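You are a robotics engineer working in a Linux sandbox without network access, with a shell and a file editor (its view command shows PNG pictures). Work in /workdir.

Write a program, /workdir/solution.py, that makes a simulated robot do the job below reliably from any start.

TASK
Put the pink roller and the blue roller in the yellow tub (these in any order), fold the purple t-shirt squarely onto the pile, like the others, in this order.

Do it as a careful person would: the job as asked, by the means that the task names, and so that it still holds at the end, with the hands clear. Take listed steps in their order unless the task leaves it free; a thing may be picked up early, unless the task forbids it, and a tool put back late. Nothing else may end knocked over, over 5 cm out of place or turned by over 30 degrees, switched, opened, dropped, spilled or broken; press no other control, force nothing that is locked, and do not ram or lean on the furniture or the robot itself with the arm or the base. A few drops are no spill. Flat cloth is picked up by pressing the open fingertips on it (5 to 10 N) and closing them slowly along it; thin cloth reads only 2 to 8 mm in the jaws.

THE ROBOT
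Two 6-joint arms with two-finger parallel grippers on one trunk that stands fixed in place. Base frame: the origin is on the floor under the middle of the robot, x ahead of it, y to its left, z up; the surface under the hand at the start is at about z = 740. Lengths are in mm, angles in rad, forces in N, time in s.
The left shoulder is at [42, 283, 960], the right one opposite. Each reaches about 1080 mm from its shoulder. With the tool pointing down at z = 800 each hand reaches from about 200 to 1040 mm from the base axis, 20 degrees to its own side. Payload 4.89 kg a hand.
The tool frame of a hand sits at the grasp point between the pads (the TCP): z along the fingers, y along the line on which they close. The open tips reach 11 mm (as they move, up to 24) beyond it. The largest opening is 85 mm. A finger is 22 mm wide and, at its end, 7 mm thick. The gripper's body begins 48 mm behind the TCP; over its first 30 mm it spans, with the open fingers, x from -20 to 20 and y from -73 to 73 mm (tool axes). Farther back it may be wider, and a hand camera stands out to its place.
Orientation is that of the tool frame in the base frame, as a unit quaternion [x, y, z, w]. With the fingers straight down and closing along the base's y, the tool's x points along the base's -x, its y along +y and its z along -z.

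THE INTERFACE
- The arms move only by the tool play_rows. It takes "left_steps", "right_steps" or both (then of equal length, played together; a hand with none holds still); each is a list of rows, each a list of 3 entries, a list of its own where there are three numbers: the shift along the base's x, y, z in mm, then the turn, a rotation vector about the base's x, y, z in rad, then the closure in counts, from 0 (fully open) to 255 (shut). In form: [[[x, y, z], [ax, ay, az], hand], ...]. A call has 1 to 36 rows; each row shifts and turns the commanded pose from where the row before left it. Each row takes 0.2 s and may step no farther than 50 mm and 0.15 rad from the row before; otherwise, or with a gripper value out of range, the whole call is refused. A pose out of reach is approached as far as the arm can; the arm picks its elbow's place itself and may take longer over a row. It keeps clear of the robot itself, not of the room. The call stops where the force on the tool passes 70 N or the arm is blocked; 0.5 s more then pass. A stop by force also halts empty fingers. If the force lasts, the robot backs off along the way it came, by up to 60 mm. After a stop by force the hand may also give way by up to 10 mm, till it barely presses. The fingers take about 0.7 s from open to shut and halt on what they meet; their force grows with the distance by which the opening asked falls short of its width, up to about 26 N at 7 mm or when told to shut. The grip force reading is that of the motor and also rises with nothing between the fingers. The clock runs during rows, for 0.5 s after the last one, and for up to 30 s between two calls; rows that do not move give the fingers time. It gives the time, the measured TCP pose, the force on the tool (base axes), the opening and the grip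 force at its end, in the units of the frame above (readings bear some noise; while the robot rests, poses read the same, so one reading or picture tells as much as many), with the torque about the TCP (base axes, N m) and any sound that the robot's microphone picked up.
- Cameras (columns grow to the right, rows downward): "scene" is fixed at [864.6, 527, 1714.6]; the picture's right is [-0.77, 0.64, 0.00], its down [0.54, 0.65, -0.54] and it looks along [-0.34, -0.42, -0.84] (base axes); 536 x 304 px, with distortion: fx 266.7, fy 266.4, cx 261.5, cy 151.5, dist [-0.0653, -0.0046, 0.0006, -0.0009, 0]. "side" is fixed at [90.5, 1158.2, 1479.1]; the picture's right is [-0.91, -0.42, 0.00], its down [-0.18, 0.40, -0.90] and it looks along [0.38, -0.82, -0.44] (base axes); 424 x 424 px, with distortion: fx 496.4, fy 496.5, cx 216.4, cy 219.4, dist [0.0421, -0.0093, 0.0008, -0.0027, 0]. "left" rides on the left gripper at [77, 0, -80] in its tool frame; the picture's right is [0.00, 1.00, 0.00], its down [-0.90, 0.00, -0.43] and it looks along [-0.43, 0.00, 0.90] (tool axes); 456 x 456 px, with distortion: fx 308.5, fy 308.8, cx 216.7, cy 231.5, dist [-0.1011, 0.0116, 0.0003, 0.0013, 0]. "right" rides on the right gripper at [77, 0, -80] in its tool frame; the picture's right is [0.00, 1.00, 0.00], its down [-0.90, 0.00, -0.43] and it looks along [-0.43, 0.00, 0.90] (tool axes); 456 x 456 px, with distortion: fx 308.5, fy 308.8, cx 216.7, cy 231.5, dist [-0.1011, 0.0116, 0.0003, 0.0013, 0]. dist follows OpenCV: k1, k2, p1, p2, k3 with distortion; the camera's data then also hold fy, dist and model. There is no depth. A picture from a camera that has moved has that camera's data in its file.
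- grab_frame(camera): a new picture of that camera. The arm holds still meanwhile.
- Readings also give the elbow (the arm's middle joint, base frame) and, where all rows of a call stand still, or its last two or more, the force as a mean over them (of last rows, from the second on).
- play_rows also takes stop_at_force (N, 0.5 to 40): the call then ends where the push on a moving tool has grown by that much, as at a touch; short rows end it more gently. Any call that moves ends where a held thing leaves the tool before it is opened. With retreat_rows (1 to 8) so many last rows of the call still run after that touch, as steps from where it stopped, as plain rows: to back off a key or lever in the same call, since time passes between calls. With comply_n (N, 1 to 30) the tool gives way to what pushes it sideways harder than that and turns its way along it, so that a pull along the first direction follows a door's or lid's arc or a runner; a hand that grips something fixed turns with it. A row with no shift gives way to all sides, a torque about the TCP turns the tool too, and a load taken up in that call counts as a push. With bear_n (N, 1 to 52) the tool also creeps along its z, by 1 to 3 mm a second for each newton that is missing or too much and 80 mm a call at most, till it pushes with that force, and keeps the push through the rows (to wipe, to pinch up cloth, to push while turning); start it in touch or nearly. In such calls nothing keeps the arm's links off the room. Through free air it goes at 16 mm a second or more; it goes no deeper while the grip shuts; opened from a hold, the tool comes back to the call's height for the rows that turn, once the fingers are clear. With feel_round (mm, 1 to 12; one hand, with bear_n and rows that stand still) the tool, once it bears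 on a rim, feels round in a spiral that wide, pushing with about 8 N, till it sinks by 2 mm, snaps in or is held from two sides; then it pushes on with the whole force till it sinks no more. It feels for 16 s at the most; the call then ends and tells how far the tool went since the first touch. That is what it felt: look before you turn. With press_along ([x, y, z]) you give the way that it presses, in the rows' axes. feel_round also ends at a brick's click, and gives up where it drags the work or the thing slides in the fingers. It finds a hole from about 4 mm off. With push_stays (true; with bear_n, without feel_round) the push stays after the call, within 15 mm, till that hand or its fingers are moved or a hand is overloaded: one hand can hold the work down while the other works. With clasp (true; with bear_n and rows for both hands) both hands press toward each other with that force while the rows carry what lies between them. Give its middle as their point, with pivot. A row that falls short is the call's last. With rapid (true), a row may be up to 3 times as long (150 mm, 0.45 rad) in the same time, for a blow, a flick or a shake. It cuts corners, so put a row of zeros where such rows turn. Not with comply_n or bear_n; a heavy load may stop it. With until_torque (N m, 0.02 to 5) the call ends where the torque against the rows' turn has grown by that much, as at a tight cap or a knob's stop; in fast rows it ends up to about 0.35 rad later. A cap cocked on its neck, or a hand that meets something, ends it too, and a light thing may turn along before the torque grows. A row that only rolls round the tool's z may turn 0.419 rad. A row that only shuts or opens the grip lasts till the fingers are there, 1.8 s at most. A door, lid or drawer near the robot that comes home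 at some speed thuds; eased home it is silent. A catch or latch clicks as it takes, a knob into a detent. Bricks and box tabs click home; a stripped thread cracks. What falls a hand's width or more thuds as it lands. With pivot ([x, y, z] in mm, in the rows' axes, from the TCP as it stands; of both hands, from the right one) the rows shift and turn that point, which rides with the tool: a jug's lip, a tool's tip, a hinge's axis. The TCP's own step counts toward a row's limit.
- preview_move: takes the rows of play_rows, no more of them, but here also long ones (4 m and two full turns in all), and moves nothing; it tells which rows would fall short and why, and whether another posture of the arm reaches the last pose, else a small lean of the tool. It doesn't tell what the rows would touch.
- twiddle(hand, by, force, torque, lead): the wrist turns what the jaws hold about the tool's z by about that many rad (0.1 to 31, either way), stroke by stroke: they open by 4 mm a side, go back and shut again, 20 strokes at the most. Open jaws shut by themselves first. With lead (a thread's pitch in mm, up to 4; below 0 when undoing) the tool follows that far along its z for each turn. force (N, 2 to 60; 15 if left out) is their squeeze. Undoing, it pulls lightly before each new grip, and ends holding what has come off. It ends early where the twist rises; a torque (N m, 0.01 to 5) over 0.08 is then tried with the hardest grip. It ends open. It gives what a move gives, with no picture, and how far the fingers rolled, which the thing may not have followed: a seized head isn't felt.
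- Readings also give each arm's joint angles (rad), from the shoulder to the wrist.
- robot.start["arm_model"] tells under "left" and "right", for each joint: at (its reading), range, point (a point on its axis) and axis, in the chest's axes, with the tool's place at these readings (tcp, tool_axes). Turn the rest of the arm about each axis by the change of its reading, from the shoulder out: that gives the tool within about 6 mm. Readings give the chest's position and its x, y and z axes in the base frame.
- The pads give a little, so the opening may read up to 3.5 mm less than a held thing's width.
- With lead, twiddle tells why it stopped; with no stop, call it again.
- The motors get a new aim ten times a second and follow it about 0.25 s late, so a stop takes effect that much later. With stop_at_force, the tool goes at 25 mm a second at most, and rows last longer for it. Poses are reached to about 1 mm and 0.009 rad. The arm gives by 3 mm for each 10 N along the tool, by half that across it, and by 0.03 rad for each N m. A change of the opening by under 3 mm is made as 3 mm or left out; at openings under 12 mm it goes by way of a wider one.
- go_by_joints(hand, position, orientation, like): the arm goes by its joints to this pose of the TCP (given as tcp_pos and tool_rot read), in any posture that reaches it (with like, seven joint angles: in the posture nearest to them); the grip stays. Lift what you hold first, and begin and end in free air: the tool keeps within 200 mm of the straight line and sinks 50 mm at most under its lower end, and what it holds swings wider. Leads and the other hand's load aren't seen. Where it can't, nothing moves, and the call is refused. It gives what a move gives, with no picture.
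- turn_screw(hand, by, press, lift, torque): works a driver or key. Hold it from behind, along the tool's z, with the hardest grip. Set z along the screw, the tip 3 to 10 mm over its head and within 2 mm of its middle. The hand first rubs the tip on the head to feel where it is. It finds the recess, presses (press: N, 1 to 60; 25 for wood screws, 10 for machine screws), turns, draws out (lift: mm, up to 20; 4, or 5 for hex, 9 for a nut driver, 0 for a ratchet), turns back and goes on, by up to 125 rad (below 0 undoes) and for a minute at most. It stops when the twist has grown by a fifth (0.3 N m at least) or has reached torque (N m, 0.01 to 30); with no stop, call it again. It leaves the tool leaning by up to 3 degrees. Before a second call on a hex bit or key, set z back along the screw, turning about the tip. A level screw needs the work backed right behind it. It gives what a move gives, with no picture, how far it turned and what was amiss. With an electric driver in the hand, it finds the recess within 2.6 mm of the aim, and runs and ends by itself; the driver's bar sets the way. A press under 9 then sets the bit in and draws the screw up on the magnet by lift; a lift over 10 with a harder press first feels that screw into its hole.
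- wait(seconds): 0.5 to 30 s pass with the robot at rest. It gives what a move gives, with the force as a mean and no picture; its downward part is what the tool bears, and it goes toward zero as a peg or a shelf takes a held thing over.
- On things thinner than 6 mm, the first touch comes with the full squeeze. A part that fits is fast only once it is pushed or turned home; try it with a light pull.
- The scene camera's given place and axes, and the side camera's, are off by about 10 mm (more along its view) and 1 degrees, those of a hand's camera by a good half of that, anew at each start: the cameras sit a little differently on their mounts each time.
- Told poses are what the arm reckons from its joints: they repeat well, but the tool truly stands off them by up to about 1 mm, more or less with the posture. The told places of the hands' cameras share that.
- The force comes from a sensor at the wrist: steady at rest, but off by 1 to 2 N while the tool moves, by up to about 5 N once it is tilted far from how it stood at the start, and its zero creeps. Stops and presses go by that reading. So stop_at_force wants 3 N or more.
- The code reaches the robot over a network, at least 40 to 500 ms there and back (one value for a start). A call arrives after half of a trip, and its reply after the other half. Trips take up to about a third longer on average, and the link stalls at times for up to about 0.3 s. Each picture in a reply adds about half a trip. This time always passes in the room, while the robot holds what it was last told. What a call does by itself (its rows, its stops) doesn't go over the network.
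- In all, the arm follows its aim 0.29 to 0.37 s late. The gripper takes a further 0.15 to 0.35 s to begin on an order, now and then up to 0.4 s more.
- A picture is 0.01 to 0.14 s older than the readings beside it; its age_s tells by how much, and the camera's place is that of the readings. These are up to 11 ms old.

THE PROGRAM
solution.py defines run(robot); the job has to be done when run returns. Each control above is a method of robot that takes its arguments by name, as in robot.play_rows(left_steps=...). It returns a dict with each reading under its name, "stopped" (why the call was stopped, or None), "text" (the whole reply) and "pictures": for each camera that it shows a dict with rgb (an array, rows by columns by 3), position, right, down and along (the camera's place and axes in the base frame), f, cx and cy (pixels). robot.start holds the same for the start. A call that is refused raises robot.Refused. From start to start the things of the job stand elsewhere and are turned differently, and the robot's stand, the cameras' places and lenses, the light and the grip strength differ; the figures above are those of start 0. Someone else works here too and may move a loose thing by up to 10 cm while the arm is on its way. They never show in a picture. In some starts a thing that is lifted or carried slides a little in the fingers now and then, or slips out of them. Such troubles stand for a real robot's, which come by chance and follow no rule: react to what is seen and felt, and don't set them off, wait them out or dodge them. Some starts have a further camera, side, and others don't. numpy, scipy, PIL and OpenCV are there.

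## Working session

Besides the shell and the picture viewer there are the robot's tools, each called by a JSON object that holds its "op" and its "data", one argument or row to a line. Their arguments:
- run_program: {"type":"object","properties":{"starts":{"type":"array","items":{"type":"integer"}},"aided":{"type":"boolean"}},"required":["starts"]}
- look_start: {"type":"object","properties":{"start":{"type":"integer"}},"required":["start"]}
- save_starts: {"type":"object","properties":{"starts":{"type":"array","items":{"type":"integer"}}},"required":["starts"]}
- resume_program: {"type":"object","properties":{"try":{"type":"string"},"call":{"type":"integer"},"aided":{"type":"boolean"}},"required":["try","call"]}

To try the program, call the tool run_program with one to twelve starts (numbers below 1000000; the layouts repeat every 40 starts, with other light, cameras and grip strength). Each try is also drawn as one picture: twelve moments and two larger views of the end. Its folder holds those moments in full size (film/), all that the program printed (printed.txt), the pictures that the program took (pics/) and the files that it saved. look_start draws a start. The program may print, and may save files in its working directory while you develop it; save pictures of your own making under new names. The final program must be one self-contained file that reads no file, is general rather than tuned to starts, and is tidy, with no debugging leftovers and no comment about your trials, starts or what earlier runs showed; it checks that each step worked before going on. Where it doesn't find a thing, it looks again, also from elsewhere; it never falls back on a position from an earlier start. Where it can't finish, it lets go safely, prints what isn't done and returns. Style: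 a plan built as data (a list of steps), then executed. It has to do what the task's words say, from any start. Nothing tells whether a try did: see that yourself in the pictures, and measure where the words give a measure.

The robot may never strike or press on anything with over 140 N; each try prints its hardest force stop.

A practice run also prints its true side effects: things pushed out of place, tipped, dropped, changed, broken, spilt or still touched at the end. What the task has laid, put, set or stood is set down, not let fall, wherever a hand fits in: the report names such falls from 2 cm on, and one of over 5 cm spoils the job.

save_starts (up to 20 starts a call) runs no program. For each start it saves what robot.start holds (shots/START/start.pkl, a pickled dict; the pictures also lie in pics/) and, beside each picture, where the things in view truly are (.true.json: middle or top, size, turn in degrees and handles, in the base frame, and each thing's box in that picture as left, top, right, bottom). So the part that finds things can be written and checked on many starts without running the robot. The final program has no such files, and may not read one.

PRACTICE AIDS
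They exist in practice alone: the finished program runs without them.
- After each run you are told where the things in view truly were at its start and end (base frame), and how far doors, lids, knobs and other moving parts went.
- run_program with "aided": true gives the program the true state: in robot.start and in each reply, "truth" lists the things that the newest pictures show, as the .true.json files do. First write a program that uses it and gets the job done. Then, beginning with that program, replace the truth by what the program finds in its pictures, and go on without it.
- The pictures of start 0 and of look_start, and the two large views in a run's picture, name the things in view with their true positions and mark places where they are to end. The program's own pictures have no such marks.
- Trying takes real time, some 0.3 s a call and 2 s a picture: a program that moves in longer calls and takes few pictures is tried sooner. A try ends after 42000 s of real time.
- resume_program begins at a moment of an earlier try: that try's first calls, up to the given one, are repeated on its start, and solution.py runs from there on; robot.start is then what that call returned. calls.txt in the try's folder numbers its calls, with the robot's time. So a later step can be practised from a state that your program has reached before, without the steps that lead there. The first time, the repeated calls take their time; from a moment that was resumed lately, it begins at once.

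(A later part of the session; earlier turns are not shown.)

```bash
cd /workdir && cat src/p3.py
```

```text
# ---------------------------------------------------------------- handling cloth

PINCH_FORCE = 6.5
CELL = 2.0


class Cloth:
    """A map of the table from above that tells where the shirt lies and where it does not."""

    def __init__(self, pictures, low, high, height=4):
        self.low = np.asarray(low, float)
        grid = np.stack(np.meshgrid(*[np.arange(a, b, CELL) for a, b in zip(low, high)], indexing="ij"), -1)
        self.grid = grid
        votes = np.zeros(grid.shape[:2] + (3,), np.float32)
        for picture in pictures:
            purple = picture.mask(PURPLE)
            cloth = ndimage.binary_fill_holes(purple)
            motif = cloth & picture.mask(PALE, PINK, WOOD)
            bare = ndimage.binary_dilation(picture.mask(WOOD, YELLOW, PINK, GREEN), iterations=2) & ~cloth
            bare |= ndimage.binary_opening(picture.mask(PALE), iterations=5) & ~cloth
            at = picture.pixels(grid, height).astype(np.float32)
            seen = cv2.remap(np.dstack([cloth, bare, motif]).astype(np.float32), at[..., 0], at[..., 1], cv2.INTER_LINEAR)
            away = ((grid - picture.mounted()[0][:2]) ** 2).sum(-1, keepdims=True)
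            votes += seen / (1 + away / 250 ** 2) ** 2
        total = votes[..., 0] + votes[..., 1]
        self.known = total > 0.02
        labels, count = ndimage.label(ndimage.binary_opening(self.known & (votes[..., 0] > votes[..., 1])))
        self.mask = labels == 1 + np.argmax(np.bincount(labels.ravel(), minlength=2)[1:])
        self.motif = self.mask & (votes[..., 2] > 0.4 * total)
        self.points = grid[self.mask]
        self.area = len(self.points) * CELL ** 2
        self.depth = CELL * (ndimage.distance_transform_edt(self.mask) - ndimage.distance_transform_edt(~self.mask))

    def inside(self, xy):
        """How far points lie inside the shirt's outline."""
        at = (np.asarray(xy, float).reshape(-1, 2) - self.low) / CELL
        return ndimage.map_coordinates(self.depth, at.T, order=1, mode="nearest").reshape(np.shape(xy)[:-1])

    def rim(self):
        """The points of the outline, in their order."""
        cells = max(cv2.findContours(self.mask.astype(np.uint8), cv2.RETR_EXTERNAL, cv2.CHAIN_APPROX_NONE)[0], key=len)
        return self.grid[cells[:, 0, 1], cells[:, 0, 0]]

    def bulk(self, points, radius=55):
        """The share of cloth in the disc round each point; it is small at a pointed corner."""
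        counts = spatial.cKDTree(self.points).query_ball_point(points, radius, return_length=True)
        return counts * CELL ** 2 / (np.pi * radius ** 2)

    def inward(self, xy, radius=55):
        """The way from a point on the outline into the cloth."""
        return unit(self.points[np.linalg.norm(self.points - xy, axis=1) < radius].mean(0) - xy)


def cloth_in(job, pictures, height=4):
    cloth = Cloth(pictures, (job.edge - 60, job.middle - 640), (job.edge + 700, job.middle + 560), height)
    if cloth.area < 4000:
        raise Spoilt("the shirt is not to be seen on the table")
    return cloth


def look_at_shirt(job, distances=(130, 390), height=4):
    """Map the shirt with both cameras."""
    rig, pictures = job.rig, []
    legs = [each(lambda hand: raised(hand, rig.aim[hand], 110))]
    for ahead in distances:
        views = each(lambda hand: view_of(hand, (job.edge + ahead, job.middle + 140 * SIDE[hand]), 460))
        rig.go(*legs, {**views, "jaws": each(lambda hand: 85)})
        pictures += [rig.look(hand) for hand in HANDS]
        legs = []
    note("LOOKED", len(pictures), job.edge, job.middle)
    return cloth_in(job, pictures, height)


def pinch_pose(hand, xy, closing, near=None):
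    """A pose on the table that closes along this direction, or as nearly as reach allows.

    It leans only across the line of closing, so that both fingertips touch.
    """
    near = -0.5 * SIDE[hand] if near is None else near
    for centre in (near, -2.4 * SIDE[hand]):
        for turn in sorted(np.arange(-1.5, 1.6, 0.15), key=abs):
            yaw = nearest_turn(angle_of(closing) - QUARTER + turn, centre)
            camera_under = heading(yaw) @ (xy - shoulder(hand)) > 0
            p = leaned(hand, pose(xy, 0, yaw), heading(yaw) * (1 if camera_under else -1), 0.5 if camera_under else 0.85)
            if in_reach(hand, p) and roll_of(hand, p) < 2.85:
                return p
    return None


def pinch(job, spots, opening=40, other_rests=True):
    """Press the open fingertips on the cloth and close them along it."""
    rig = job.rig
    if any(spot is None for spot in spots.values()):
        raise Spoilt("the cloth is out of reach")
    floor = max(PILE_HEIGHT if outside(job.pile, spot[:2]) < 5 else 0 for spot in spots.values())

    def tips_at(height):
        return each(lambda h: with_tips(shifted(spots[h], dz=floor + height), opening), spots)

    aside = each(job.rest, [h for h in HANDS if h not in spots and other_rests])
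    rig.go({**aside, **each(lambda h: raised(h, spots[h], floor + 110), spots), "jaws": each(lambda h: opening, spots)},
           tips_at(24))
    zero = each(lambda h: rig.force(h)[2], spots)
    rig.attempt(tips_at(3), stop_at_force=12)
    for _ in range(7):
        push = each(lambda h: rig.force(h)[2] - zero[h], spots)
        deeper = each(lambda h: shifted(rig.aim[h], dz=-np.clip(0.3 * (PINCH_FORCE - push[h]), -4, 3)
                                        - (1.0 if push[h] < 1.5 else 0.0)), spots)
        if all(2 < force < 14 for force in push.values()):
            break
        rig.go(deeper)
    else:
        raise Setback("the fingers do not bear on the cloth")
    rise = 0.6 * tip_shortfall(opening)
    rig.go(deeper, {**each(lambda h: shifted(deeper[h], dz=rise), spots), "jaws": each(lambda h: 0, spots)})
    check_hold(rig, spots)


def pinch_pair(job, points, closings, opening=40):
    """Pinch with both hands, their cameras turned away from each other."""
    turn = angle_of(turned(points["left"] - points["right"], -QUARTER))
    pinch(job, each(lambda h: pinch_pose(h, points[h], closings[h], turn - QUARTER * SIDE[h])), opening)


def check_hold(rig, hands):
    for hand in hands:
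        if not rig.holds(hand):
            raise Setback(f"the {hand} hand has no cloth")


def let_go(job):
    """Set down whatever the hands hold, open them and take them up."""
    rig = job.rig
    holders = [hand for hand in HANDS if rig.holds(hand)]
    for hand in holders:
        now = rig.aim[hand]
        if now[2] > TABLE_Z + 130 and rig.opening(hand) < 25:
            over = np.array([job.edge + 200, job.middle + 110 * SIDE[hand] * (len(holders) - 1)])
            rig.attempt({hand: leaned(hand, pose(over + [60, 0], now[2] - TABLE_Z, now[3])),
                         **each(job.rest, [h for h in HANDS if h not in holders])})
            rig.attempt({hand: leaned(hand, pose(over, 110, now[3]))})
        if rig.aim[hand][2] > TABLE_Z + 25:
            low = 4 if rig.opening(hand) > 25 else 25
            rig.attempt({hand: np.r_[rig.aim[hand][:2], TABLE_Z + low, rig.aim[hand][3:]]}, stop_at_force=5)
    rig.attempt({"jaws": each(lambda hand: max(rig.jaws[hand], 45))})
    rig.attempt(each(lambda hand: raised(hand, rig.aim[hand], 130)))


# ---------------------------------------------------------------- spreading the shirt out

Frame = namedtuple("Frame", "origin down")      # the collar's middle and the way to the hem
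# Half of the shirt's top edge as (across, down) from the collar's middle, and its play.
NECK = np.array([(0, 15), (20, 13), (38, 8), (50, 3), (57, 1), (63, 7), (70, 14), (85, 19), (105, 26), (125, 32),
                 (170, 46)], float)
NECK_PLAY = np.array([6, 6, 5, 4, 3, 3, 3, 5, 8, 12], float)
CHEST = np.array([(0, 50), (60, 55), (100, 70), (0, 95), (60, 105)], float)
SHIRT_LENGTH, SHIRT_WIDTH, SHIRT_DIAGONAL = 475, 340, 570


def mirrored(points):
    return np.vstack([points, points * [-1, 1]])


def place(frame, uv):
    """The place on the table of a point given across and down the shirt."""
    uv = np.asarray(uv, float)
    return frame.origin + uv[..., :1] * turned(frame.down, QUARTER) + uv[..., 1:] * frame.down


def on_shirt(frame, points):
    return turned(points - frame.origin, -angle_of(frame.down))[..., ::-1]


def patch(half, top, bottom, step):
    """The middles of the squares that tile this part of a frame."""
    return np.stack(np.meshgrid(np.arange(step / 2 - half, half, step), np.arange(top + step / 2, bottom, step)), -1).reshape(-1, 2)


def fit_shirt(cloth):
    """The frame in which the cloth looks most like the open shirt, and the share of its body that is amiss."""
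    step = 10
    uv = patch(300, -55, SHIRT_LENGTH, step)
    body = (abs(uv[:, 0]) < SHIRT_WIDTH / 2) & (uv[:, 1] > np.interp(abs(uv[:, 0]), *NECK.T))
    sleeves = (abs(uv[:, 0]) > 120) & (uv[:, 1] < 240)

    def frame_of(x):
        return Frame(x[:2] - SHIRT_LENGTH / 2 * heading(x[2] / 200), heading(x[2] / 200))

    def flaw(x):
        cover = np.clip(0.5 + cloth.inside(place(frame_of(x), uv)) / step, 0, 1)
        return ((1 - cover[body]).sum() + cloth.area / step ** 2 - cover[body | sleeves].sum()) / body.sum()

    guesses = sorted((np.r_[cloth.points.mean(0), 200 * a] for a in np.arange(-np.pi, np.pi, 0.26)), key=flaw)
    fits = [optimize.minimize(flaw, x, method="Nelder-Mead", options={"initial_simplex": x + 25 * np.eye(4, 3), "xatol": 0.5})
            for x in guesses[:4]]
    best = min(fits, key=lambda fit: fit.fun)
    note("fit", frame_of(best.x), best.fun, "area", cloth.area, "motif", cloth.motif.sum() * CELL ** 2)
    return frame_of(best.x), best.fun


def find_collar(cloth):
    """The frame of the stretch of outline that looks most like the collar, or None."""
    rim = cloth.rim()
    first = np.repeat(rim, 40, axis=0)
    second = rim[(np.arange(len(rim))[:, None] + np.arange(36, 76)).ravel() % len(rim)]
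    chord = np.linalg.norm(second - first, axis=1)
    fits = (chord > 98) & (chord < 130)
    if cloth.area < 75000 or not fits.any():
        return None
    origin, chord = (first + second)[fits] / 2, chord[fits]
    down = turned((second - first)[fits] / chord[:, None], QUARTER)
    frames = Frame(origin[:, None], down[:, None])
    neck = mirrored(NECK[:-1])
    wider = (chord[:, None, None] / 2 - 57) * np.clip(neck[:, :1] / 57, -1, 1) * [1, 0]
    miss = cloth.inside(place(frames, neck + wider)) / np.tile(NECK_PLAY, 2)
    bare = np.maximum(0, 10 - cloth.inside(place(frames, mirrored(CHEST)))) / 10
    cost = np.minimum(miss ** 2, 9).mean(1) + np.minimum(bare, 2).mean(1)
    best = np.argmin(cost)
    note("collar", origin[best], down[best], cost[best], "area", cloth.area)
    return Frame(origin[best], down[best]) if cost[best] < 1.9 else None


def shoulder_points(cloth, collar, widest):
    """Points just inside both shoulders, as far apart as they lie in the open, or None.

    They are given for the hands that would lay the shirt on its front if it lay so now.
    """
    uv = on_shirt(collar, cloth.points)
    for across in range(widest, 80, -15):
        tops = each(lambda h: uv[(abs(uv[:, 0] - SIDE[h] * across) < 3) & (uv[:, 1] < 120), 1])
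        if all(len(top) and abs(top.min() - across / 3.8) < 20 for top in tops.values()):
            points = each(lambda h: place(collar, (SIDE[h] * across, tops[h].min() + 10)))
            if all(cloth.inside(point + 20 * collar.down) > 12 for point in points.values()):
                return points
    return None


def lies_free(job, points):
    return (outside(job.tub, points) > 25) & (outside(job.basket, points) > 20) & (points[:, 0] > job.edge - 10)


def free_edge(job, cloth):
    """The two corners between which the outline looks most like the hem, or None."""
    rim = cloth.rim()[::2]
    bulk = cloth.bulk(rim)
    tips = np.flatnonzero((bulk == ndimage.minimum_filter1d(bulk, 15, mode="wrap")) & (bulk < 0.4) & lies_free(job, rim))
    edges = []
    for ends in map(list, itertools.combinations(tips, 2)):
        length = np.linalg.norm(np.subtract(*rim[ends]))
        if 220 < length < 410 and rim[ends, 0].max() > job.edge + 150:
            bent = abs(cloth.inside(np.linspace(*rim[ends], 20))).mean()
            edges.append((bent / 5 + 12 * bulk[ends].sum() + abs(length - SHIRT_WIDTH) / 80, ends))
    note("edge ends", min(edges)[0] if edges else None, rim[min(edges)[1]] if edges else None)
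    return rim[min(edges)[1]] if edges and min(edges)[0] < 11 else None


def free_corner(job, cloth, farthest):
    """A point to take the shirt by: its most pointed corner, or the one farthest from the robot."""
    hull = cv2.convexHull(cloth.points.astype(np.float32))[:, 0].astype(float)
    hull = hull[lies_free(job, hull)]
    if not len(hull):
        raise Spoilt("no corner of the shirt lies free")
    return hull[np.argmin(cloth.bulk(hull) - (hull[:, 0] / 450 if farthest else 0))]


def within(job, cloth, corner, inset=20):
    """The point at which to pinch a corner."""
    point = corner + inset * cloth.inward(corner)
    return np.array([max(point[0], job.edge + 24), point[1]])


def pinch_corner(job, hand, cloth, corner, other_rests=True):
    note("corner", hand, corner)
    spot = pinch_pose(hand, within(job, cloth, corner), cloth.inward(corner), -0.2 * SIDE[hand])
    pinch(job, {hand: spot}, other_rests=other_rests)


def trail(job, hand, length, height):
    """Let the shirt hang from one hand and draw it out, so that its lowest corner lies alone."""
    rig = job.rig
    tail = np.array([job.edge + 220 + 60 * SIDE[hand], job.middle - 180 * SIDE[hand]])
    end = tail + unit([-0.3 * SIDE[hand], SIDE[hand]]) * (length + 40 - height)
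    now, yaw = rig.aim[hand], -0.3 * SIDE[hand]
    rig.go({hand: leaned(hand, shifted(now, dz=0.45 * length)), OTHER[hand]: job.rest(OTHER[hand])},
           {hand: leaned(hand, pose((now[:2] + tail) / 2, length + 30, yaw))},
           {hand: leaned(hand, pose(tail, length + 15, yaw)), "step": 36},
           {hand: leaned(hand, pose(end, height, yaw)), "step": 40})
    check_hold(rig, [hand])
    return tail, end


def catch_tail(job, hand, tail, head, other_rests):
    """Pinch the corner of the drawn-out shirt that lies farthest from its head."""
    cloth = cloth_in(job, [job.look_down(hand, tail + 20 * unit(tail - head))])
    points = cloth.points[(cloth.points - head) @ unit(tail - head) > (0 if other_rests else 190)]
    if not len(points):
        raise Setback("the shirt has no tail")
    pinch_corner(job, hand, cloth, points[np.argmax(np.linalg.norm(points - head, axis=1))], other_rests)


def lay(job, span, near=50, drop=440, turn=0.0):
    """Hang the shirt taut between both hands and lay it out toward the robot, or, if turned, toward the left."""
    rig = job.rig
    between = rig.aim["left"][:3] - rig.aim["right"][:3]
    twist = turn - angle_of(turned(between[:2], -QUARTER))
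    yaw = each(lambda h: rig.aim[h][3] + (0.6 * twist if turn else twist))
    across = heading(QUARTER + turn)
    if turn:
        end, back = np.array([min(job.edge + 270, 750), job.middle + 160]), np.array([0, -1.0])
    else:
        clear_of_tub = corners(job.tub)[:, 1].max() + 50 + span / 2
        end, back = np.array([job.edge + near, max(job.middle, clear_of_tub)]), np.array([1.0, 0])

    def both(distance, width, height, lean=0.0):
        for short in range(0, 300, 10):
            middle = end + (distance - short) * back
            poses = each(lambda h: leaned(h, pose(middle + SIDE[h] * across * width / 2, height, yaw[h], (lean * back[0], 0))))
            if all(in_reach(h, poses[h]) for h in HANDS):
                break
        return poses

    width = min(np.linalg.norm(between), span) - 15
    rig.go(each(lambda h: leaned(h, shifted(rig.aim[h], dz=60))), both(200 if turn else 280, width, drop + 40, 0.2))
    check_hold(rig, HANDS)
    taut = rig.attempt(each(lambda h: shifted(rig.aim[h], *(SIDE[h] * across * (span + 15 - width) / 2))), stop_at_force=3)
    check_hold(rig, HANDS)
    width = (rig.aim["left"] - rig.aim["right"])[:2] @ across - (5 if taut else 0)
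    note("width", width, bool(taut))
    rig.go(*[{**both((drop + 10) * f, width, 11 + (drop - 3) * f, 0.3 * f), "step": 40} for f in (1, 0.66, 0.33, 0)])
    check_hold(rig, HANDS)
    rig.go({"jaws": each(lambda h: 40)}, each(lambda h: leaned(h, shifted(rig.aim[h], *(-20 * back), 60))))


def swapped(points):
    return each(lambda h: points[OTHER[h]])


def lay_by_shoulders(job, points, down, known):
    """Lay the shirt out by these points. If the arms would have to cross, turn it by a quarter first,
    provided it is known which side is up, and otherwise let it come to lie either way.
    Tells whether it was turned."""
    between = points["left"] - points["right"]
    turn = 0.0
    if unit(between)[1] < (-0.35 if known else 0):
        points, turn = swapped(points), np.copysign(QUARTER, between[0]) * known
    note("by shoulders", points, turn)
    pinch_pair(job, points, each(lambda h: down))
    lay(job, np.linalg.norm(between) + 25, np.interp(job.edge, [400, 550], [75, 40]), turn=turn)
    return bool(turn)


def lay_by_edge(job, cloth, ends):
    ends = dict(zip(HANDS, sorted(ends, key=lambda end: -end[1])))
    pinch_pair(job, each(lambda h: within(job, cloth, ends[h], 16)), each(lambda h: cloth.inward(ends[h])))
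    lay(job, 410, min(45, 490 - job.edge), 470)


def open_from_corner(job, hand):
    """With one corner in this hand, take the opposite one too and lay the shirt out between them."""
    catch_tail(job, OTHER[hand], *trail(job, hand, SHIRT_DIAGONAL, 160), other_rests=False)
    lay(job, SHIRT_DIAGONAL + 10)


def choose_middle(job):
    """The shirt is worked on between the tub and the basket, as near the robot's middle as may be."""
    low = corners(job.tub)[:, 1].max() + 300
    high = corners(job.basket)[:, 1].min() - 215
    job.middle = float(np.clip(0, low, high)) if low < high else (low + high) / 2
    note("middle", job.middle, low, high)


def grab_heap(job, heap):
    """Take a handful of the crumpled shirt with the left hand."""
    rig = job.rig
    spot = pinch_pose("left", heap, np.array([0, 1.0]))
    if spot is not None and outside(job.basket, heap) < -60:
        rig.go({"left": raised("left", spot, 130), "right": job.rest("right")}, {"left": shifted(spot, dz=22), "step": 30})
        rig.go({"jaws": {"left": 0}})
        if rig.holds("left"):
            return
    pinch(job, {"left": spot}, 60)


def take_out(job):
    """Bring the crumpled shirt to the free part of the table and open it out a first time."""
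    rig = job.rig
    heap = job.find_heap(job.basket.centre if job.frame is None else (job.edge + 280, job.middle))
    choose_middle(job)
    grab_heap(job, heap)
    if job.pile_home and np.linalg.norm(job.pile.centre - job.pile_home.centre) > 45:
        aside = np.array([job.edge + 110, job.middle + 150])
        rig.go({"left": leaned("left", shifted(rig.aim["left"], dz=400))}, {"left": leaned("left", pose(aside, 400))},
               {"left": leaned("left", pose(aside, 70))})
        let_go(job)
        return_pile(job, loaded=False)
        grab_heap(job, job.find_heap(aside))
    tail, head = trail(job, "left", 370, 70)
    rig.go({"jaws": {"left": 60}})
    catch_tail(job, "left", tail, head, other_rests=True)
    open_from_corner(job, "left")


def in_place(job, frame):
    """Whether the shirt lies where both arms can fold it."""
    return (frame.down[0] > 0.985 and abs(place(frame, (0, SHIRT_LENGTH / 2))[1] - job.middle) < 35
            and job.edge - 28 < frame.origin[0] < min(job.edge + 60, 560))


def spread_out(job):
    """Go on until the shirt lies flat on its front, with its collar toward the robot."""
    shoulder_lays = edge_lays = fresh_starts = 0
    sideways = False
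    for _ in range(18):
        cloth = look_at_shirt(job)
        if outside(job.basket, cloth.points.mean(0)) < 0:
            raise Spoilt("the shirt lies in the basket")
        frame, flaw = fit_shirt(cloth)
        face_up = cloth.motif.sum() * CELL ** 2 > 500
        if flaw < 0.045 + 0.004 * shoulder_lays and not face_up and in_place(job, frame):
            job.frame = frame
            job.length = float(np.percentile(on_shirt(frame, cloth.points)[:, 1], 99.3)) + 3
            return
        lies_open = flaw < 0.125
        collar = frame if flaw < 0.06 else find_collar(cloth) or (frame if lies_open else None)
        points = collar and shoulder_points(cloth, collar, 110 if shoulder_lays % 2 and flaw > 0.06 else 140)
        ends = free_edge(job, cloth) if edge_lays < 2 else None
        if points and shoulder_lays < 5:
            sideways = lay_by_shoulders(job, swapped(points) if face_up else points, collar.down, lies_open or face_up or sideways)
            shoulder_lays = 0 if sideways else shoulder_lays + 1
        elif ends is not None:
            lay_by_edge(job, cloth, ends)
            sideways, shoulder_lays, edge_lays = False, 0, edge_lays + 1
        else:
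            corner = free_corner(job, cloth, (cloth.area > 78000) != (fresh_starts % 3 == 2))
            hand = "left" if corner[1] > (cloth.points[:, 1].min() + cloth.points[:, 1].max()) / 2 else "right"
            pinch_corner(job, hand, cloth, corner)
            open_from_corner(job, hand)
            sideways, shoulder_lays, edge_lays, fresh_starts = False, 0, 0, fresh_starts + 1
    raise Setback("the shirt does not come to lie flat")
```

```bash
cd /workdir && cat src/p2.py
```

```text
# ---------------------------------------------------------------- the room

Box = namedtuple("Box", "centre yaw half")      # half[0] lies along heading(yaw)
TUB_LEVELS = ((50, 0), (25, 2), (2, 5))         # (height, inset) of a thing's outline
PILE_LEVELS = ((34, 3), (22, 0), (8, 0))
LOADED_LEVELS = ((55, 3), (45, 0), (8, 0))
PILE_HEIGHT = 41
ROLLER_RADIUS = 16.5
BASKET_RIM = 60


def outside(box, points, rounding=12):
    """How far points lie outside a box; below 0 inside."""
    over = abs(turned(points - box.centre, -box.yaw)) - box.half + rounding
    return np.linalg.norm(np.maximum(over, 0), axis=-1) + np.minimum(over.max(-1), 0) - rounding


def bounding_box(points):
    """The smallest box round the points, with its long side first."""
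    centre, size, degrees = cv2.minAreaRect(points.astype(np.float32))
    yaw = np.radians(degrees) + (QUARTER if size[0] < size[1] else 0)
    return Box(np.array(centre), nearest_turn(yaw), np.array([max(size), min(size)]) / 2)


def squared(box):
    """The same box, told by the side that is nearest to the x axis."""
    yaw = nearest_turn(box.yaw, 0, QUARTER)
    return Box(box.centre, yaw, box.half[::-1] if abs(np.sin(yaw - box.yaw)) > 0.5 else box.half)


def corners(box):
    return box.centre + turned(box.half * [[1, 1], [1, -1], [-1, -1], [-1, 1]], box.yaw)


def fit_box(picture, blob, levels, half=None):
    """The upright box whose outline in the picture is the blob's, and how far it misses."""
    edge = picture.outline(blob)
    if edge.sum() < 60:
        return None, np.inf
    rims = [(picture.places(edge, height), inset) for height, inset in levels]
    guess = bounding_box(picture.places(blob, levels[0][0]))

    def box_of(x):
        return Box(x[:2], x[2] / 100, x[3:] if half is None else half)

    def misses(x):
        return np.min([outside(box_of(x), rim) + inset for rim, inset in rims], axis=0)

    fits = [optimize.least_squares(misses, np.r_[guess.centre, 100 * yaw, guess.half if half is None else []],
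                                   loss="soft_l1", f_scale=2.0, max_nfev=40)
            for yaw in ([guess.yaw] if half is None else [guess.yaw, guess.yaw + QUARTER])]
    best = min(fits, key=lambda fit: fit.cost)
    return box_of(best.x), float(np.mean(abs(best.fun)))


def area(points):
    return cv2.contourArea(cv2.convexHull(points.astype(np.float32)))


def find_blob(pictures, colours, height, least, most, near=None, avoid=None):
    """The picture and blob that show a thing of these colours and this area best."""
    found = []
    for picture in pictures:
        for blob in picture.blobs(*colours):
            points = picture.places(blob, height)
            if least < area(points) < most and (avoid is None or outside(avoid, points.mean(0)) > 15):
                away = 0 if near is None else np.linalg.norm(points.mean(0) - near)
                found.append((area(points) / most - away / 100, picture, blob))
    return max(found, key=lambda f: f[0])[1:] if found else (None, None)


def table_top(pictures):
    return np.vstack([p.places(blob, 0) for p in pictures for blob in p.blobs(WOOD, YELLOW, PINK, GREEN, least=3000)])


def table_edge(pictures):
    """The x of the table's edge in front of the robot."""
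    wood = table_top(pictures)
    strips = [wood[abs(wood[:, 1] - y) < 15, 0] for y in range(-240, 241, 30)]
    return float(np.median([strip.min() for strip in strips if len(strip)]))


def table_end(pictures, x):
    """The y up to which the table is seen to go on to the right."""
    wood = table_top(pictures)
    strips = [wood[abs(wood[:, 0] - x - ahead) < 15, 1] for ahead in range(-270, 91, 30)]
    return float(np.median([strip.min() for strip in strips if len(strip)]))


class Job:
    """What is known about the table and the things on it."""

    def __init__(self, robot):
        self.rig = Rig(robot)
        self.edge = None            # x of the table's near edge
        self.wall = None            # y of its right end
        self.middle = 0.0           # y of its free part
        self.tub = self.pile = self.basket = None
        self.pile_home = None       # where the pile stood before it was slid
        self.rollers = {}           # colour: where it was last seen
        self.frame = None           # how the shirt lies once it is spread out
        self.length = None

    def rest(self, hand):
        """A pose that is out of the other arm's way."""
        return pose((self.edge / 2 + 330, max(self.middle + 430 * SIDE[hand], self.wall + 200)), 330)

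    def look_down(self, hand, xy, height=400):
        """A picture from above; the other hand, if it is empty, goes out of the way."""
        rig = self.rig
        goals = {h: view_of(h, xy, height) if h == hand else self.rest(h) for h in HANDS if h == hand or not rig.holds(h)}
        rig.go(each(lambda h: raised(h, rig.aim[h], 110), goals), {**goals, "jaws": {hand: 85}})
        return rig.look(hand)

    def search(self, what, colours, height, least, most, near, avoid=None, hand="right"):
        """Find a thing with a hand's camera, looking round if it is not where it was."""
        spots = [near] + [(max(480, self.edge + ahead), y * SIDE[hand]) for y in (400, 100) for ahead in (150, 400)]
        for spot in spots:
            for _ in range(3):
                picture = self.look_down(hand, (spot[0], max(spot[1], self.wall + 215)))
                picture, blob = find_blob([picture], colours, height, least, most, spot, avoid)
                if picture is None:
                    break
                there = picture.places(blob, height).mean(0)
                if np.linalg.norm(there - spot) < 60:
                    return picture, blob
                spot = there
        raise Setback(f"the {what} is not to be seen")

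    def find_tub(self):
        picture, blob = self.search("tub", [YELLOW], 45, 6000, 40000, self.tub.centre)
        self.tub = fit_box(picture, blob, TUB_LEVELS)[0] or self.tub
        note("tub", self.tub)
        return picture

    def find_heap(self, near):
        """Where the crumpled shirt is thickest; the basket is noted if it lies in that."""
        picture, blob = self.search("shirt", [PURPLE], 45, 6000, 250000, near, hand="left")
        depth = ndimage.distance_transform_edt(blob)
        thick = picture.places(depth > 0.8 * depth.max(), 45)
        heap = thick[np.argmin(np.linalg.norm(thick - thick.mean(0), axis=1))]
        for patch in picture.blobs(PURPLE, PALE, least=3000):
            if (patch & blob).any() and patch.sum() > 1.4 * blob.sum() and outside(self.basket, heap) < 110:
                rim = picture.places(patch, BASKET_RIM)
                self.basket = squared(bounding_box(rim[np.linalg.norm(rim - heap, axis=1) < 230]))
        note("basket", self.basket, "heap", heap)
        return heap

    def find_pile(self, loaded=False):
        colours = [PINK, GREEN] + [PURPLE] * loaded
        picture, blob = self.search("pile", colours, 30, 25000, 90000, self.pile.centre)
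        self.pile = squared(fit_box(picture, blob, LOADED_LEVELS if loaded else PILE_LEVELS)[0] or self.pile)
        note("pile", self.pile)
        return picture


def survey(job):
    """Look the table over from several sides, calibrate the cameras and find the things."""
    rig = job.rig
    pictures = each(lambda hand: [])

    def take(make):
        rig.go({**each(make), "jaws": each(lambda hand: 85)})
        for hand in HANDS:
            pictures[hand].append(rig.look(hand))

    take(lambda hand: camera_pose((430, 290 * SIDE[hand] - 40), 510))
    edge = table_edge(pictures["left"] + pictures["right"])
    take(lambda hand: camera_pose((min(edge + 330, 740), 335 * SIDE[hand] - 35), 490, -0.1))
    take(lambda hand: pose((edge + 250, 230 * SIDE[hand]), 316, QUARTER * SIDE[hand]))
    take(lambda hand: pose((edge + 200, 330 * SIDE[hand]), 236))
    take(lambda hand: pose((edge + 250, 330 * SIDE[hand]), 336, -1.2 * SIDE[hand], (-0.15, 0.2 * SIDE[hand])))
    take(lambda hand: view_of(hand, (edge + 90, 200 * SIDE[hand] - 40), 430))
    for hand in HANDS:
        rig.eyes[hand].calibrate(pictures[hand])
    locate(job, pictures)


def locate(job, pictures):
    """Set down where the table's edge, the tub, the pile, the rollers and the basket are."""
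    job.edge = table_edge([pictures[hand][-1] for hand in HANDS])

    def roughly(colours, height, least, most, avoid=None):
        picture, blob = find_blob(pictures["right"], colours, height, least, most, avoid=avoid)
        points = np.array([(job.edge + 250, -400.0)]) if picture is None else picture.places(blob, height)
        return bounding_box(points)

    job.tub = roughly([YELLOW], 45, 4000, 40000)
    job.pile = roughly([PINK, GREEN], 30, 15000, 90000)
    job.wall = table_end(pictures["right"], job.pile.centre[0])
    for _ in range(6):
        known = job.wall
        job.wall = min(known, table_end([job.find_pile()], job.pile.centre[0]))
        if known - job.wall < 25:
            break
    for colour in (PINK, BLUE):
        job.rollers[colour] = roughly([colour], ROLLER_RADIUS, 900, 3200, job.pile).centre
    picture, blob = find_blob(pictures["left"], [PURPLE], 45, 8000, 200000)
    job.basket = bounding_box(np.array([(job.edge + 390, 350.0)]) if picture is None else picture.places(blob, 45))
    note("edge", job.edge, "wall", job.wall, "tub", job.tub, "rollers", job.rollers, "shirt", job.basket)


# ---------------------------------------------------------------- the rollers

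def roller_in(picture, colour, near):
    """The roller of this colour as a box, or None."""
    picture, blob = find_blob([picture], [colour], ROLLER_RADIUS, 800, 3400, near)
    if picture is None:
        return None
    points = picture.places(blob, ROLLER_RADIUS)
    box = bounding_box(points)
    return Box(points.mean(0), box.yaw, box.half) if box.half[1] > 9 else None


def in_tub(job, picture, colour):
    """Where this colour shows within the tub's rim, or None."""
    points = picture.places(picture.mask(colour), ROLLER_RADIUS + 4)
    points = points[outside(job.tub, points) < 0]
    return points.mean(0) if len(points) > 150 else None


def pick_roller(job, colour):
    rig = job.rig
    picture, blob = job.search("roller", [colour], ROLLER_RADIUS, 800, 3400, job.rollers[colour], job.pile)
    roller = roller_in(picture, colour, picture.places(blob, ROLLER_RADIUS).mean(0))
    for _ in range(4):
        if roller is None:
            raise Setback("the roller is no longer there")
        above = pose(roller.centre, 75, nearest_turn(roller.yaw, 0.3))
        rig.go({"right": above, "jaws": {"right": 52}})
        job.rollers[colour] = roller.centre
        roller = roller_in(rig.look("right"), colour, roller.centre)
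        note("roller", roller)
        if roller and np.linalg.norm(roller.centre - above[:2]) < 15:
            break
    else:
        raise Setback("the roller does not lie still")
    yaw = nearest_turn(roller.yaw, above[3])
    rig.go({"right": pose(roller.centre, 42, yaw)})
    rig.go({"right": pose(roller.centre, 4, yaw)}, stop_at_force=8)
    rig.go({"jaws": {"right": 0}})
    if abs(rig.opening("right") - 2 * ROLLER_RADIUS) > 6:
        raise Setback("the roller is not in the jaws")


def put_roller(job, colour):
    """Lay a roller in the tub, beside one that may lie there already."""
    rig = job.rig
    picture = job.find_tub()
    if in_tub(job, picture, colour) is not None:
        return
    there = in_tub(job, picture, PINK + BLUE - colour)
    end = 1 if there is None else -np.sign((there - job.tub.centre) @ heading(job.tub.yaw))
    pick_roller(job, colour)
    for _ in range(3):
        yaw = nearest_turn(job.tub.yaw + QUARTER)
        spot = job.tub.centre + end * heading(job.tub.yaw) * (job.tub.half[0] - 48)
        rig.go({"right": np.r_[rig.aim["right"][:2], TABLE_Z + 70, rig.aim["right"][3:]]},
               {"right": pose(job.tub.centre + 25 * heading(yaw), 85, yaw)})
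        picture = rig.look("right")
        blob = next(iter(picture.blobs(YELLOW, least=1500)), None)
        box, miss = (None, np.inf) if blob is None else fit_box(picture, blob, TUB_LEVELS, job.tub.half)
        note("tub again", box, miss)
        if box is None:
            raise Setback("the tub is no longer there")
        if np.linalg.norm(box.centre - job.tub.centre) < 10 or miss > 3:
            break
        job.tub = Box(box.centre, nearest_turn(box.yaw, job.tub.yaw), box.half)
    rig.go({"right": pose(spot, 70, yaw)}, {"right": pose(spot, 58, yaw)})
    rig.attempt({"right": pose(spot, 9, yaw)}, stop_at_force=6)
    if rig.aim["right"][2] > TABLE_Z + 24 and rig.opening("right") > 20:
        rig.attempt({"right": pose(job.tub.centre, 70, yaw)})
        rig.attempt({"right": pose(job.tub.centre, 9, yaw)}, stop_at_force=6)
    rig.go({"jaws": {"right": 43}}, {"right": shifted(rig.aim["right"], dz=90)})
    if in_tub(job, job.find_tub(), colour) is None:
        raise Setback("the roller is not in the tub")
```

```bash
cd /workdir && cat src/p4.py; cat dev/x5.py; cat dev/x2.py
```

```text
# ---------------------------------------------------------------- folding

HALF_WIDTH = 102        # of a folded shirt
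FOLDED_LENGTH = 232


def release_pose(hand, xy, height, yaw, way, tilt):
    """The pose at the end of a fold: the fingers point back along it, as far as reach allows."""
    for share in (1, 0.5, 0):
        p = leaned(hand, pose(xy, height, yaw, -share * tilt * way), most=0.9)
        if in_reach(hand, p):
            break
    return p


def arc(starts, ends, rise, rows):
    """Legs that carry the hands over in half an ellipse."""
    legs = []
    for done in np.arange(1, rows + 1) / rows:
        along = np.repeat([(1 - np.cos(np.pi * done)) / 2, done], 3)
        legs.append(each(lambda h: leaned(h, shifted(starts[h] + (ends[h] - starts[h]) * along,
                                                     dz=rise * np.sin(np.pi * done))), ends))
    return legs


def stroke_off(rig, hands, way, tilt, sweep):
    """Let go at the end of a fold and stroke the pinched end flat."""
    def on(distance, height):
        return each(lambda h: leaned(h, shifted(rig.aim[h], *(distance * way), height)), hands)

    lift = 12.5 * np.sin(tilt)
    check_hold(rig, hands)
    rig.go({**on(0, lift), "jaws": each(lambda h: 25, hands)}, on(sweep, lift + 5), on(sweep + 10, 70))


def fold_in(job, side, source, target, height, rise, tilt):
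    """Pinch the shirt at a point of its side and carry that over the fold line; both are given outward and down."""
    rig = job.rig
    start, end = place(job.frame, np.array([source, target]) * [side, 1])
    way = unit(end - start)
    hand = "left" if side > 0 else "right"
    far = np.linalg.norm(end - shoulder(hand)) > 985
    camera_over = -2.4 * SIDE[hand] if far else None
    pinch(job, {hand: pinch_pose(hand, start, way, camera_over)})
    ends = {hand: release_pose(hand, end, height, rig.aim[hand][3], way, tilt)}
    note("fold", hand, source, target, ends[hand])
    rig.go(*arc(rig.aim, ends, rise, 8 if rise > 50 else 6))
    stroke_off(rig, [hand], way, tilt, 30)


def check_lie(job, cloth):
    """The middle of the shirt has to lie as it did when it was spread out."""
    down = on_shirt(job.frame, cloth.points)[:, 1]
    share = (cloth.inside(place(job.frame, patch(HALF_WIDTH - 25, 45, job.length - 25, 5))) > 0).mean()
    note("check", share, down.min(), down.max() - job.length)
    if share < 0.96 or down.min() < -30 or down.max() > job.length + 35:
        raise Spoilt("the shirt has been pulled askew")


def fold_side(job, side):
    """Fold one side over the back: the sleeve, the hem's corner, then whatever still bulges."""
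    bulges = 0
    for _ in range(7):
        cloth = look_at_shirt(job)
        check_lie(job, cloth)
        uv = on_shirt(job.frame, cloth.points[cloth.depth[cloth.mask] > CELL]) * [side, 1] + [CELL, 0]
        upper = uv[uv[:, 1] < 215]
        sleeve, corner, widest = upper[:, 0].max(), uv[np.argmax(uv.sum(1))], uv[np.argmax(uv[:, 0])]
        note("side", side, sleeve, corner, widest, [round(uv[abs(uv[:, 1] - v) < 15, 0].max()) for v in range(50, 451, 50) if (abs(uv[:, 1] - v) < 15).any()])
        if sleeve > HALF_WIDTH + 50:
            level = min(upper[upper[:, 0] > sleeve - 24, 1].mean(), 150)
            fold_in(job, side, (sleeve - 24, level), (2 * HALF_WIDTH - sleeve + 36, level), 18, 75, 0.6)
        elif corner[0] > HALF_WIDTH + 14:
            # The corner goes back down to the hem, so that the side's edge is drawn taut and follows.
            fold_in(job, side, corner - [11, 20], (2 * HALF_WIDTH - SHIRT_WIDTH / 2 + 24, job.length - 14), 11, 30, 0.45)
        elif widest[0] > HALF_WIDTH + (13 if bulges < 2 else 20):
            fold_in(job, side, widest - [11, 0], (2 * HALF_WIDTH - widest[0] - 12, widest[1]), 14, 28, 0.45)
            bulges += 1
        else:
            return
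    raise Spoilt("the side does not stay folded")


def hem_ahead(job, frame, expected):
    """How far down the frame the hem lies, as the hands see it while they hold the collar end."""
    seen = []
    for hand in HANDS:
        picture = job.rig.look(hand)
        for blob in picture.blobs(PURPLE, least=3000)[:1]:
            uv = on_shirt(frame, picture.places(picture.outline(blob), 6))
            seen += [v for u, v in uv if abs(u) < HALF_WIDTH - 20 and abs(v - expected) < 45]
    note("hem", expected, len(seen), np.median(seen) if seen else None)
    return float(np.median(seen)) if len(seen) > 40 else expected


def fold_in_half(job):
    """Turn the collar end over onto the hem, having drawn the shirt nearer if it lies far off."""
    rig = job.rig
    cloth = look_at_shirt(job)
    check_lie(job, cloth)
    strip = bounding_box(cloth.points)
    note("strip", strip)
    if strip.half[1] > HALF_WIDTH + 22 or strip.half[0] < SHIRT_LENGTH / 2 - 20:
        raise Spoilt("the shirt is not folded to a strip")
    down = job.frame.down
    uv = on_shirt(job.frame, cloth.points)
    middle = np.mean(np.percentile(uv[:, 0], [3, 97]))
    frame = Frame(place(job.frame, (middle, 0)), down)
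    hem = float(np.percentile(uv[abs(uv[:, 0] - middle) < HALF_WIDTH - 20, 1], 99.5))

    def both(v, height, lean=0.0):
        return each(lambda h: release_pose(h, place(frame, (80 * SIDE[h], v)), height, rig.aim[h][3], down, lean))

    pinch_pair(job, each(lambda h: place(frame, (80 * SIDE[h], 40))), each(lambda h: down), 50)
    draw = place(frame, (0, hem))[0] - max(job.edge + 238, 740)
    if draw > 60:
        hem -= draw
        rig.go({**both(20, 45), "step": 30}, {**both(hem - 383, 130), "step": 30},
               {**both(hem - 270, 135), "step": 35}, both(hem - 150, 112, 0.1))
    else:
        rig.go(*arc(rig.aim, both(hem - 34, 20, 0.2), 110, 12)[:7], both(hem - 150, 112, 0.1))
    check_hold(rig, HANDS)
    hem = hem_ahead(job, frame, hem)
    rig.go(*[both(hem - back, height, 0.2) for back, height in ((105, 92), (72, 68), (47, 44), (34, 20))])
    stroke_off(rig, HANDS, down, 0.2, 45)
    folded_box(look_at_shirt(job, height=12))


def folded_box(cloth):
    """The box of the folded shirt, if it is square and of the right size."""
    box = squared(bounding_box(cloth.points))
    fill = cloth.area / (4 * box.half.prod())
    note("package", box, fill)
    if abs(2 * box.half[0] - FOLDED_LENGTH - 6) > 24 or abs(box.half[1] - HALF_WIDTH - 5) > 12 or fill < 0.85:
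        raise Spoilt("the shirt is not folded squarely")
    return box


# ---------------------------------------------------------------- the pile

SIDE_SLANT = 0.065      # a folded shirt's sides are not quite parallel


def laying_poses(pile, length):
    """The hands' poses above the pile, where the shirt's end touches it, and where it lies."""
    def both(ahead, height):
        return each(lambda h: leaned(h, pose(pile.centre + turned((ahead, 82 * SIDE[h]), pile.yaw), PILE_HEIGHT + height,
                                             pile.yaw - QUARTER * SIDE[h], 0.6 * heading(pile.yaw)), most=0.6))

    far, near = length / 2 - 6, 29 - length / 2
    return both(far, length + 15), both(far, length - 25), both((far + near) / 2, length / 2 - 4), both(near, 16)


def push_pose(hand, xy, height, yaw, lean):
    """A pose for pushing the pile's side at xy with both open fingertips side by side."""
    xy = (np.clip(885, xy[0] - 20, xy[0] + 4), xy[1])
    outward, most = (np.array([1.0, 0]), 0.15) if hand == "right" else (np.array([0, -1.0]), 0.5)
    return with_tips(leaned(hand, pose(xy, height, yaw, (0, lean)), outward, most), 85)


def fetch_pile(job):
    """Slide the pile toward the middle until both hands can lay the shirt on it."""
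    rig = job.rig

    def reached(slide):
        pile = job.pile._replace(centre=job.pile.centre + [0, slide])
        return pile.centre[1] > shoulder("right")[1] + 10 and all(
            in_reach(hand, p[hand], 806) and off_wall(p["right"], job.wall)
            for p in laying_poses(pile, FOLDED_LENGTH + 8) for hand in HANDS)

    def behind(slide, height):
        for tilt in np.arange(0, 0.66, 0.05):
            xy = job.pile.centre + [0, slide - job.pile.half[1] - 15 - 36 * tilt]
            p = push_pose("right", xy, height, QUARTER - SIDE_SLANT, -tilt)
            if off_wall(p, job.wall):
                break
        return {"right": p}

    for _ in range(3):
        job.find_pile()
        job.pile_home = job.pile_home or job.pile
        slide = next((s for s in range(0, 700, 10) if reached(s)), None)
        note("slide", slide)
        if slide == 0:
            return
        if slide is None:
            raise Setback("the pile cannot be reached with both hands")
        slide += 15
        rig.go(behind(70, 160), behind(-10, 50))
        rig.go(behind(-10, 3), stop_at_force=10)
        rig.go(*[{**behind(s, 3), "step": 27} for s in np.linspace(0, slide, 2 + slide // 50)], behind(slide - 15, 60))
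        job.pile = job.pile._replace(centre=job.pile.centre + [0, slide])
    raise Setback("the pile does not come within reach")


def return_pile(job, loaded=True):
    """Slide the pile back to where it stood; the left hand begins if the right cannot get behind it."""
    rig, home = job.rig, job.pile_home

    def behind(hand, centre, height):
        xy = centre + [0, home.half[1] + 12]
        poses = [push_pose(hand, xy, height, QUARTER * SIDE[hand] + SIDE_SLANT, lean) for lean in (-0.2, -0.1)]
        return poses[0] if in_reach(hand, poses[0]) or hand == "left" else poses[1]

    for _ in range(5):
        job.find_pile(loaded)
        centre = job.pile.centre
        if centre[1] - home.centre[1] < 20:
            break
        start = centre + [0, 28]
        hand = "right" if in_reach("right", behind("right", start, 50), 804) else "left"
        goal = home.centre if hand == "right" else centre - [0, 88]
        rig.go({hand: leaned(hand, behind(hand, start, 130)), OTHER[hand]: job.rest(OTHER[hand]), "jaws": {hand: 85}},
               {hand: behind(hand, start, 50)})
        rig.go({hand: behind(hand, start, 3)}, stop_at_force=10)
        rig.attempt(*[{hand: behind(hand, spot, 3), "step": 25} for spot in np.linspace(centre, goal, 5)])
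        rig.go({hand: leaned(hand, shifted(rig.aim[hand], dy=15))}, {hand: leaned(hand, shifted(rig.aim[hand], dy=25, dz=90))})
        job.pile = job.pile._replace(centre=goal)
    if np.linalg.norm(job.pile.centre - home.centre) > 40:
        raise Setback("the pile is not back in its place")


def on_pile(job):
    """The map of the folded shirt if it lies on the pile, else None."""
    picture = job.look_down("right", job.pile.centre + [0, 20])
    points = picture.places(picture.mask(PURPLE), PILE_HEIGHT + 12)
    if (outside(job.pile, points) < 0).sum() < 3000:
        return None
    return cloth_in(job, [picture], PILE_HEIGHT + 12)


def lay_on_pile(job):
    """Lift the folded shirt by its fold and lay it on the pile, again if it is off the pile's edges."""
    rig = job.rig
    pile = job.pile._replace(centre=job.pile.centre + [3, 2])
    correction = np.zeros(2)
    cloth = on_pile(job) or look_at_shirt(job, height=12)
    for _ in range(3):
        box = folded_box(cloth)
        frame = Frame(box.centre, heading(box.yaw))
        uv = on_shirt(frame, cloth.points)
        points = each(lambda h: place(frame, (80 * SIDE[h], uv[abs(uv[:, 0] - 80 * SIDE[h]) < 10, 1].min() + 15)))
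        pinch_pair(job, points, each(lambda h: frame.down), 50)
        length = 2 * box.half[0]
        above, touch, midway, down = laying_poses(pile._replace(centre=pile.centre + correction), length)
        lifts = [each(lambda h: leaned(h, rig.aim[h] + [ahead, 0, up, 0, lean, 0]))
                 for ahead, up, lean in ((20, 55, 0), (80, 170, 0.15), (110, above[HANDS[0]][2] - rig.aim["left"][2], 0.3))]
        rig.go(*lifts, {**above, "step": 30}, {**above, "rows": 2})
        check_hold(rig, HANDS)
        rig.go({**touch, "step": 20}, {**midway, "step": 28}, {**down, "step": 28})
        check_hold(rig, HANDS)
        rig.go({**each(lambda h: shifted(down[h], dz=8)), "jaws": each(lambda h: 30)},
               each(lambda h: shifted(down[h], dx=-40, dz=18)), each(lambda h: leaned(h, shifted(down[h], dx=-50, dz=100))))
        cloth = on_pile(job)
        if cloth is None:
            raise Spoilt("the shirt is not on the pile")
        box = folded_box(cloth)
        off = np.abs(turned(corners(box) - corners(pile._replace(half=box.half)), -pile.yaw)).max()
        note("on pile", box.centre - pile.centre, box.yaw - pile.yaw, off)
        if off < 14:
            return
        correction -= np.clip(0.6 * (box.centre - pile.centre), -12, 12)
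    if off > 22:
        raise Setback("the shirt does not lie squarely on the pile")


def check_all(job):
    """See that the rollers are still in the tub, and take the hands clear."""
    for colour in (PINK, BLUE):
        put_roller(job, colour)
    job.rig.go(each(job.rest))


# ---------------------------------------------------------------- the plan

Step = namedtuple("Step", "name action arguments if_spoilt")
TAKE_OUT, SPREAD_OUT = "take the t-shirt out", "spread the t-shirt out"
PLAN = [
    Step("look the table over", survey, (), None),
    Step("put the pink roller in the tub", put_roller, (PINK,), None),
    Step("put the blue roller in the tub", put_roller, (BLUE,), None),
    Step(TAKE_OUT, take_out, (), TAKE_OUT),
    Step(SPREAD_OUT, spread_out, (), TAKE_OUT),
    Step("fold its right side in", fold_side, (-1,), SPREAD_OUT),
    Step("fold its left side in", fold_side, (1,), SPREAD_OUT),
    Step("fold it in half", fold_in_half, (), SPREAD_OUT),
    Step("slide the pile within reach of both hands", fetch_pile, (), None),
    Step("lay the t-shirt on the pile", lay_on_pile, (), TAKE_OUT),
    Step("slide the pile back", return_pile, (), None),
    Step("check the rollers and take the hands clear", check_all, (), None),
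]
TRIES_A_STEP = 4
TIME_LIMIT = 1800       # s of the robot's time


def execute(job, plan):
    """Work through the plan; gives the steps that are left undone."""
    at = tries = 0
    while at < len(plan) and job.rig.reading["t"] < TIME_LIMIT:
        step = plan[at]
        note("STEP", step.name)
        try:
            step.action(job, *step.arguments)
            at, tries = at + 1, 0
        except (Setback, job.rig.robot.Refused) as trouble:
            print(f"{step.name}: {trouble}")
            note("SETBACK", step.name, trouble)
            let_go(job)
            tries += 1
            if isinstance(trouble, Spoilt) or tries == TRIES_A_STEP:
                if step.if_spoilt is None:
                    break
                at, tries = [s.name for s in plan].index(step.if_spoilt), 0
    return plan[at:]


def run(robot):
    job = Job(robot)
    undone = execute(job, PLAN)
    if undone:
        let_go(job)
        print("Not done: " + "; ".join(step.name for step in undone))
def run(robot):
    import traceback
    global pinch,check_hold
    robot=Spy(robot); job=Job(robot); rig=job.rig
    def step(f,*a):
        note('STEP',f.__name__,a)
        try: views(); f(job,*a)
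        except Setback as e: note('SETBACK',f.__name__,e); rig.attempt({"jaws":each(lambda h:45)}); let_go(job)
        except Exception: note('CRASH',traceback.format_exc())
    def views(): rig.go(each(lambda h: raised(h, rig.aim[h], 110)),{**each(lambda h: view_of(h,(job.edge+390,job.middle+140*SIDE[h]),460)),'jaws':each(lambda h:85)})
    survey(job); job.find_heap(job.basket.centre); choose_middle(job)
    check_hold=lambda rig,hands:None
    def fake(job,spots,opening=40,other_rests=True):
        if any(s is None for s in spots.values()): raise Spoilt('none')
        note('spots',spots)
        rig.go({**each(lambda h: raised(h, spots[h], 110), spots), "jaws": each(lambda h: opening, spots)},each(lambda h: with_tips(shifted(spots[h], dz=8), opening), spots))
    pinch=fake
    def shoulders(job,x,y,a,up):
        f=Frame(np.array([x,job.middle+y],float),heading(a)); pts=each(lambda h:place(f,(140*SIDE[h],47)))
        lay_by_shoulders(job,swapped(pts) if up else pts,f.down,True)
    def edge(job,a,b):
        ends=[np.array([job.edge,job.middle])+p for p in (a,b)]; ends=dict(zip(HANDS,sorted(ends,key=lambda e:-e[1]))); c=np.array([job.edge+100,job.middle])
        pinch_pair(job,ends,each(lambda h:unit(c-ends[h]))); lay(job,410,min(45,490-job.edge),470)
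    e=job.edge; xc=min(e+270,750)
    step(shoulders,e+10,0,.05,True); step(shoulders,xc,205,-QUARTER+.25,True)
    step(shoulders,e+10,0,-.05,True); step(shoulders,xc,205,-QUARTER-.25,False)
    step(shoulders,min(e+510,975),0,np.pi+.05,False)
    step(edge,(40,290),(280,60)); step(edge,(400,160),(400,-160)); step(edge,(40,-210),(280,-100))
TIME_LIMIT=500
def dump(job):
    import pickle; pickle.dump({k:v for k,v in job.__dict__.items() if k in('edge','middle','wall')}|{h:(job.rig.eyes[h].offset,job.rig.eyes[h].wood) for h in HANDS},open('job.pkl','wb'))
class Late(Exception): pass
def run(robot):
    import traceback
    robot=Spy(robot); job=Job(robot); look=job.rig.look
    def timed(h):
        if job.rig.reading['t']>TIME_LIMIT: raise Late()
        return look(h)
    job.rig.look=timed
    def wrap(st):
        def act(job,*a):
            note('JOB',robot.n,repr({k:[np.asarray(x).tolist() for x in v] if isinstance(v,tuple) else v for k,v in job.__dict__.items() if k not in('rig','rollers')}).replace('np.float64',''))
            if job.edge: dump(job)
            st.action(job,*a)
        return st._replace(action=act)
    try: note('UNDONE',[s.name for s in execute(job,[wrap(s) for s in PLAN])]); robot.side()
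    except Exception: note('CRASH',traceback.format_exc())
    dump(job)
```

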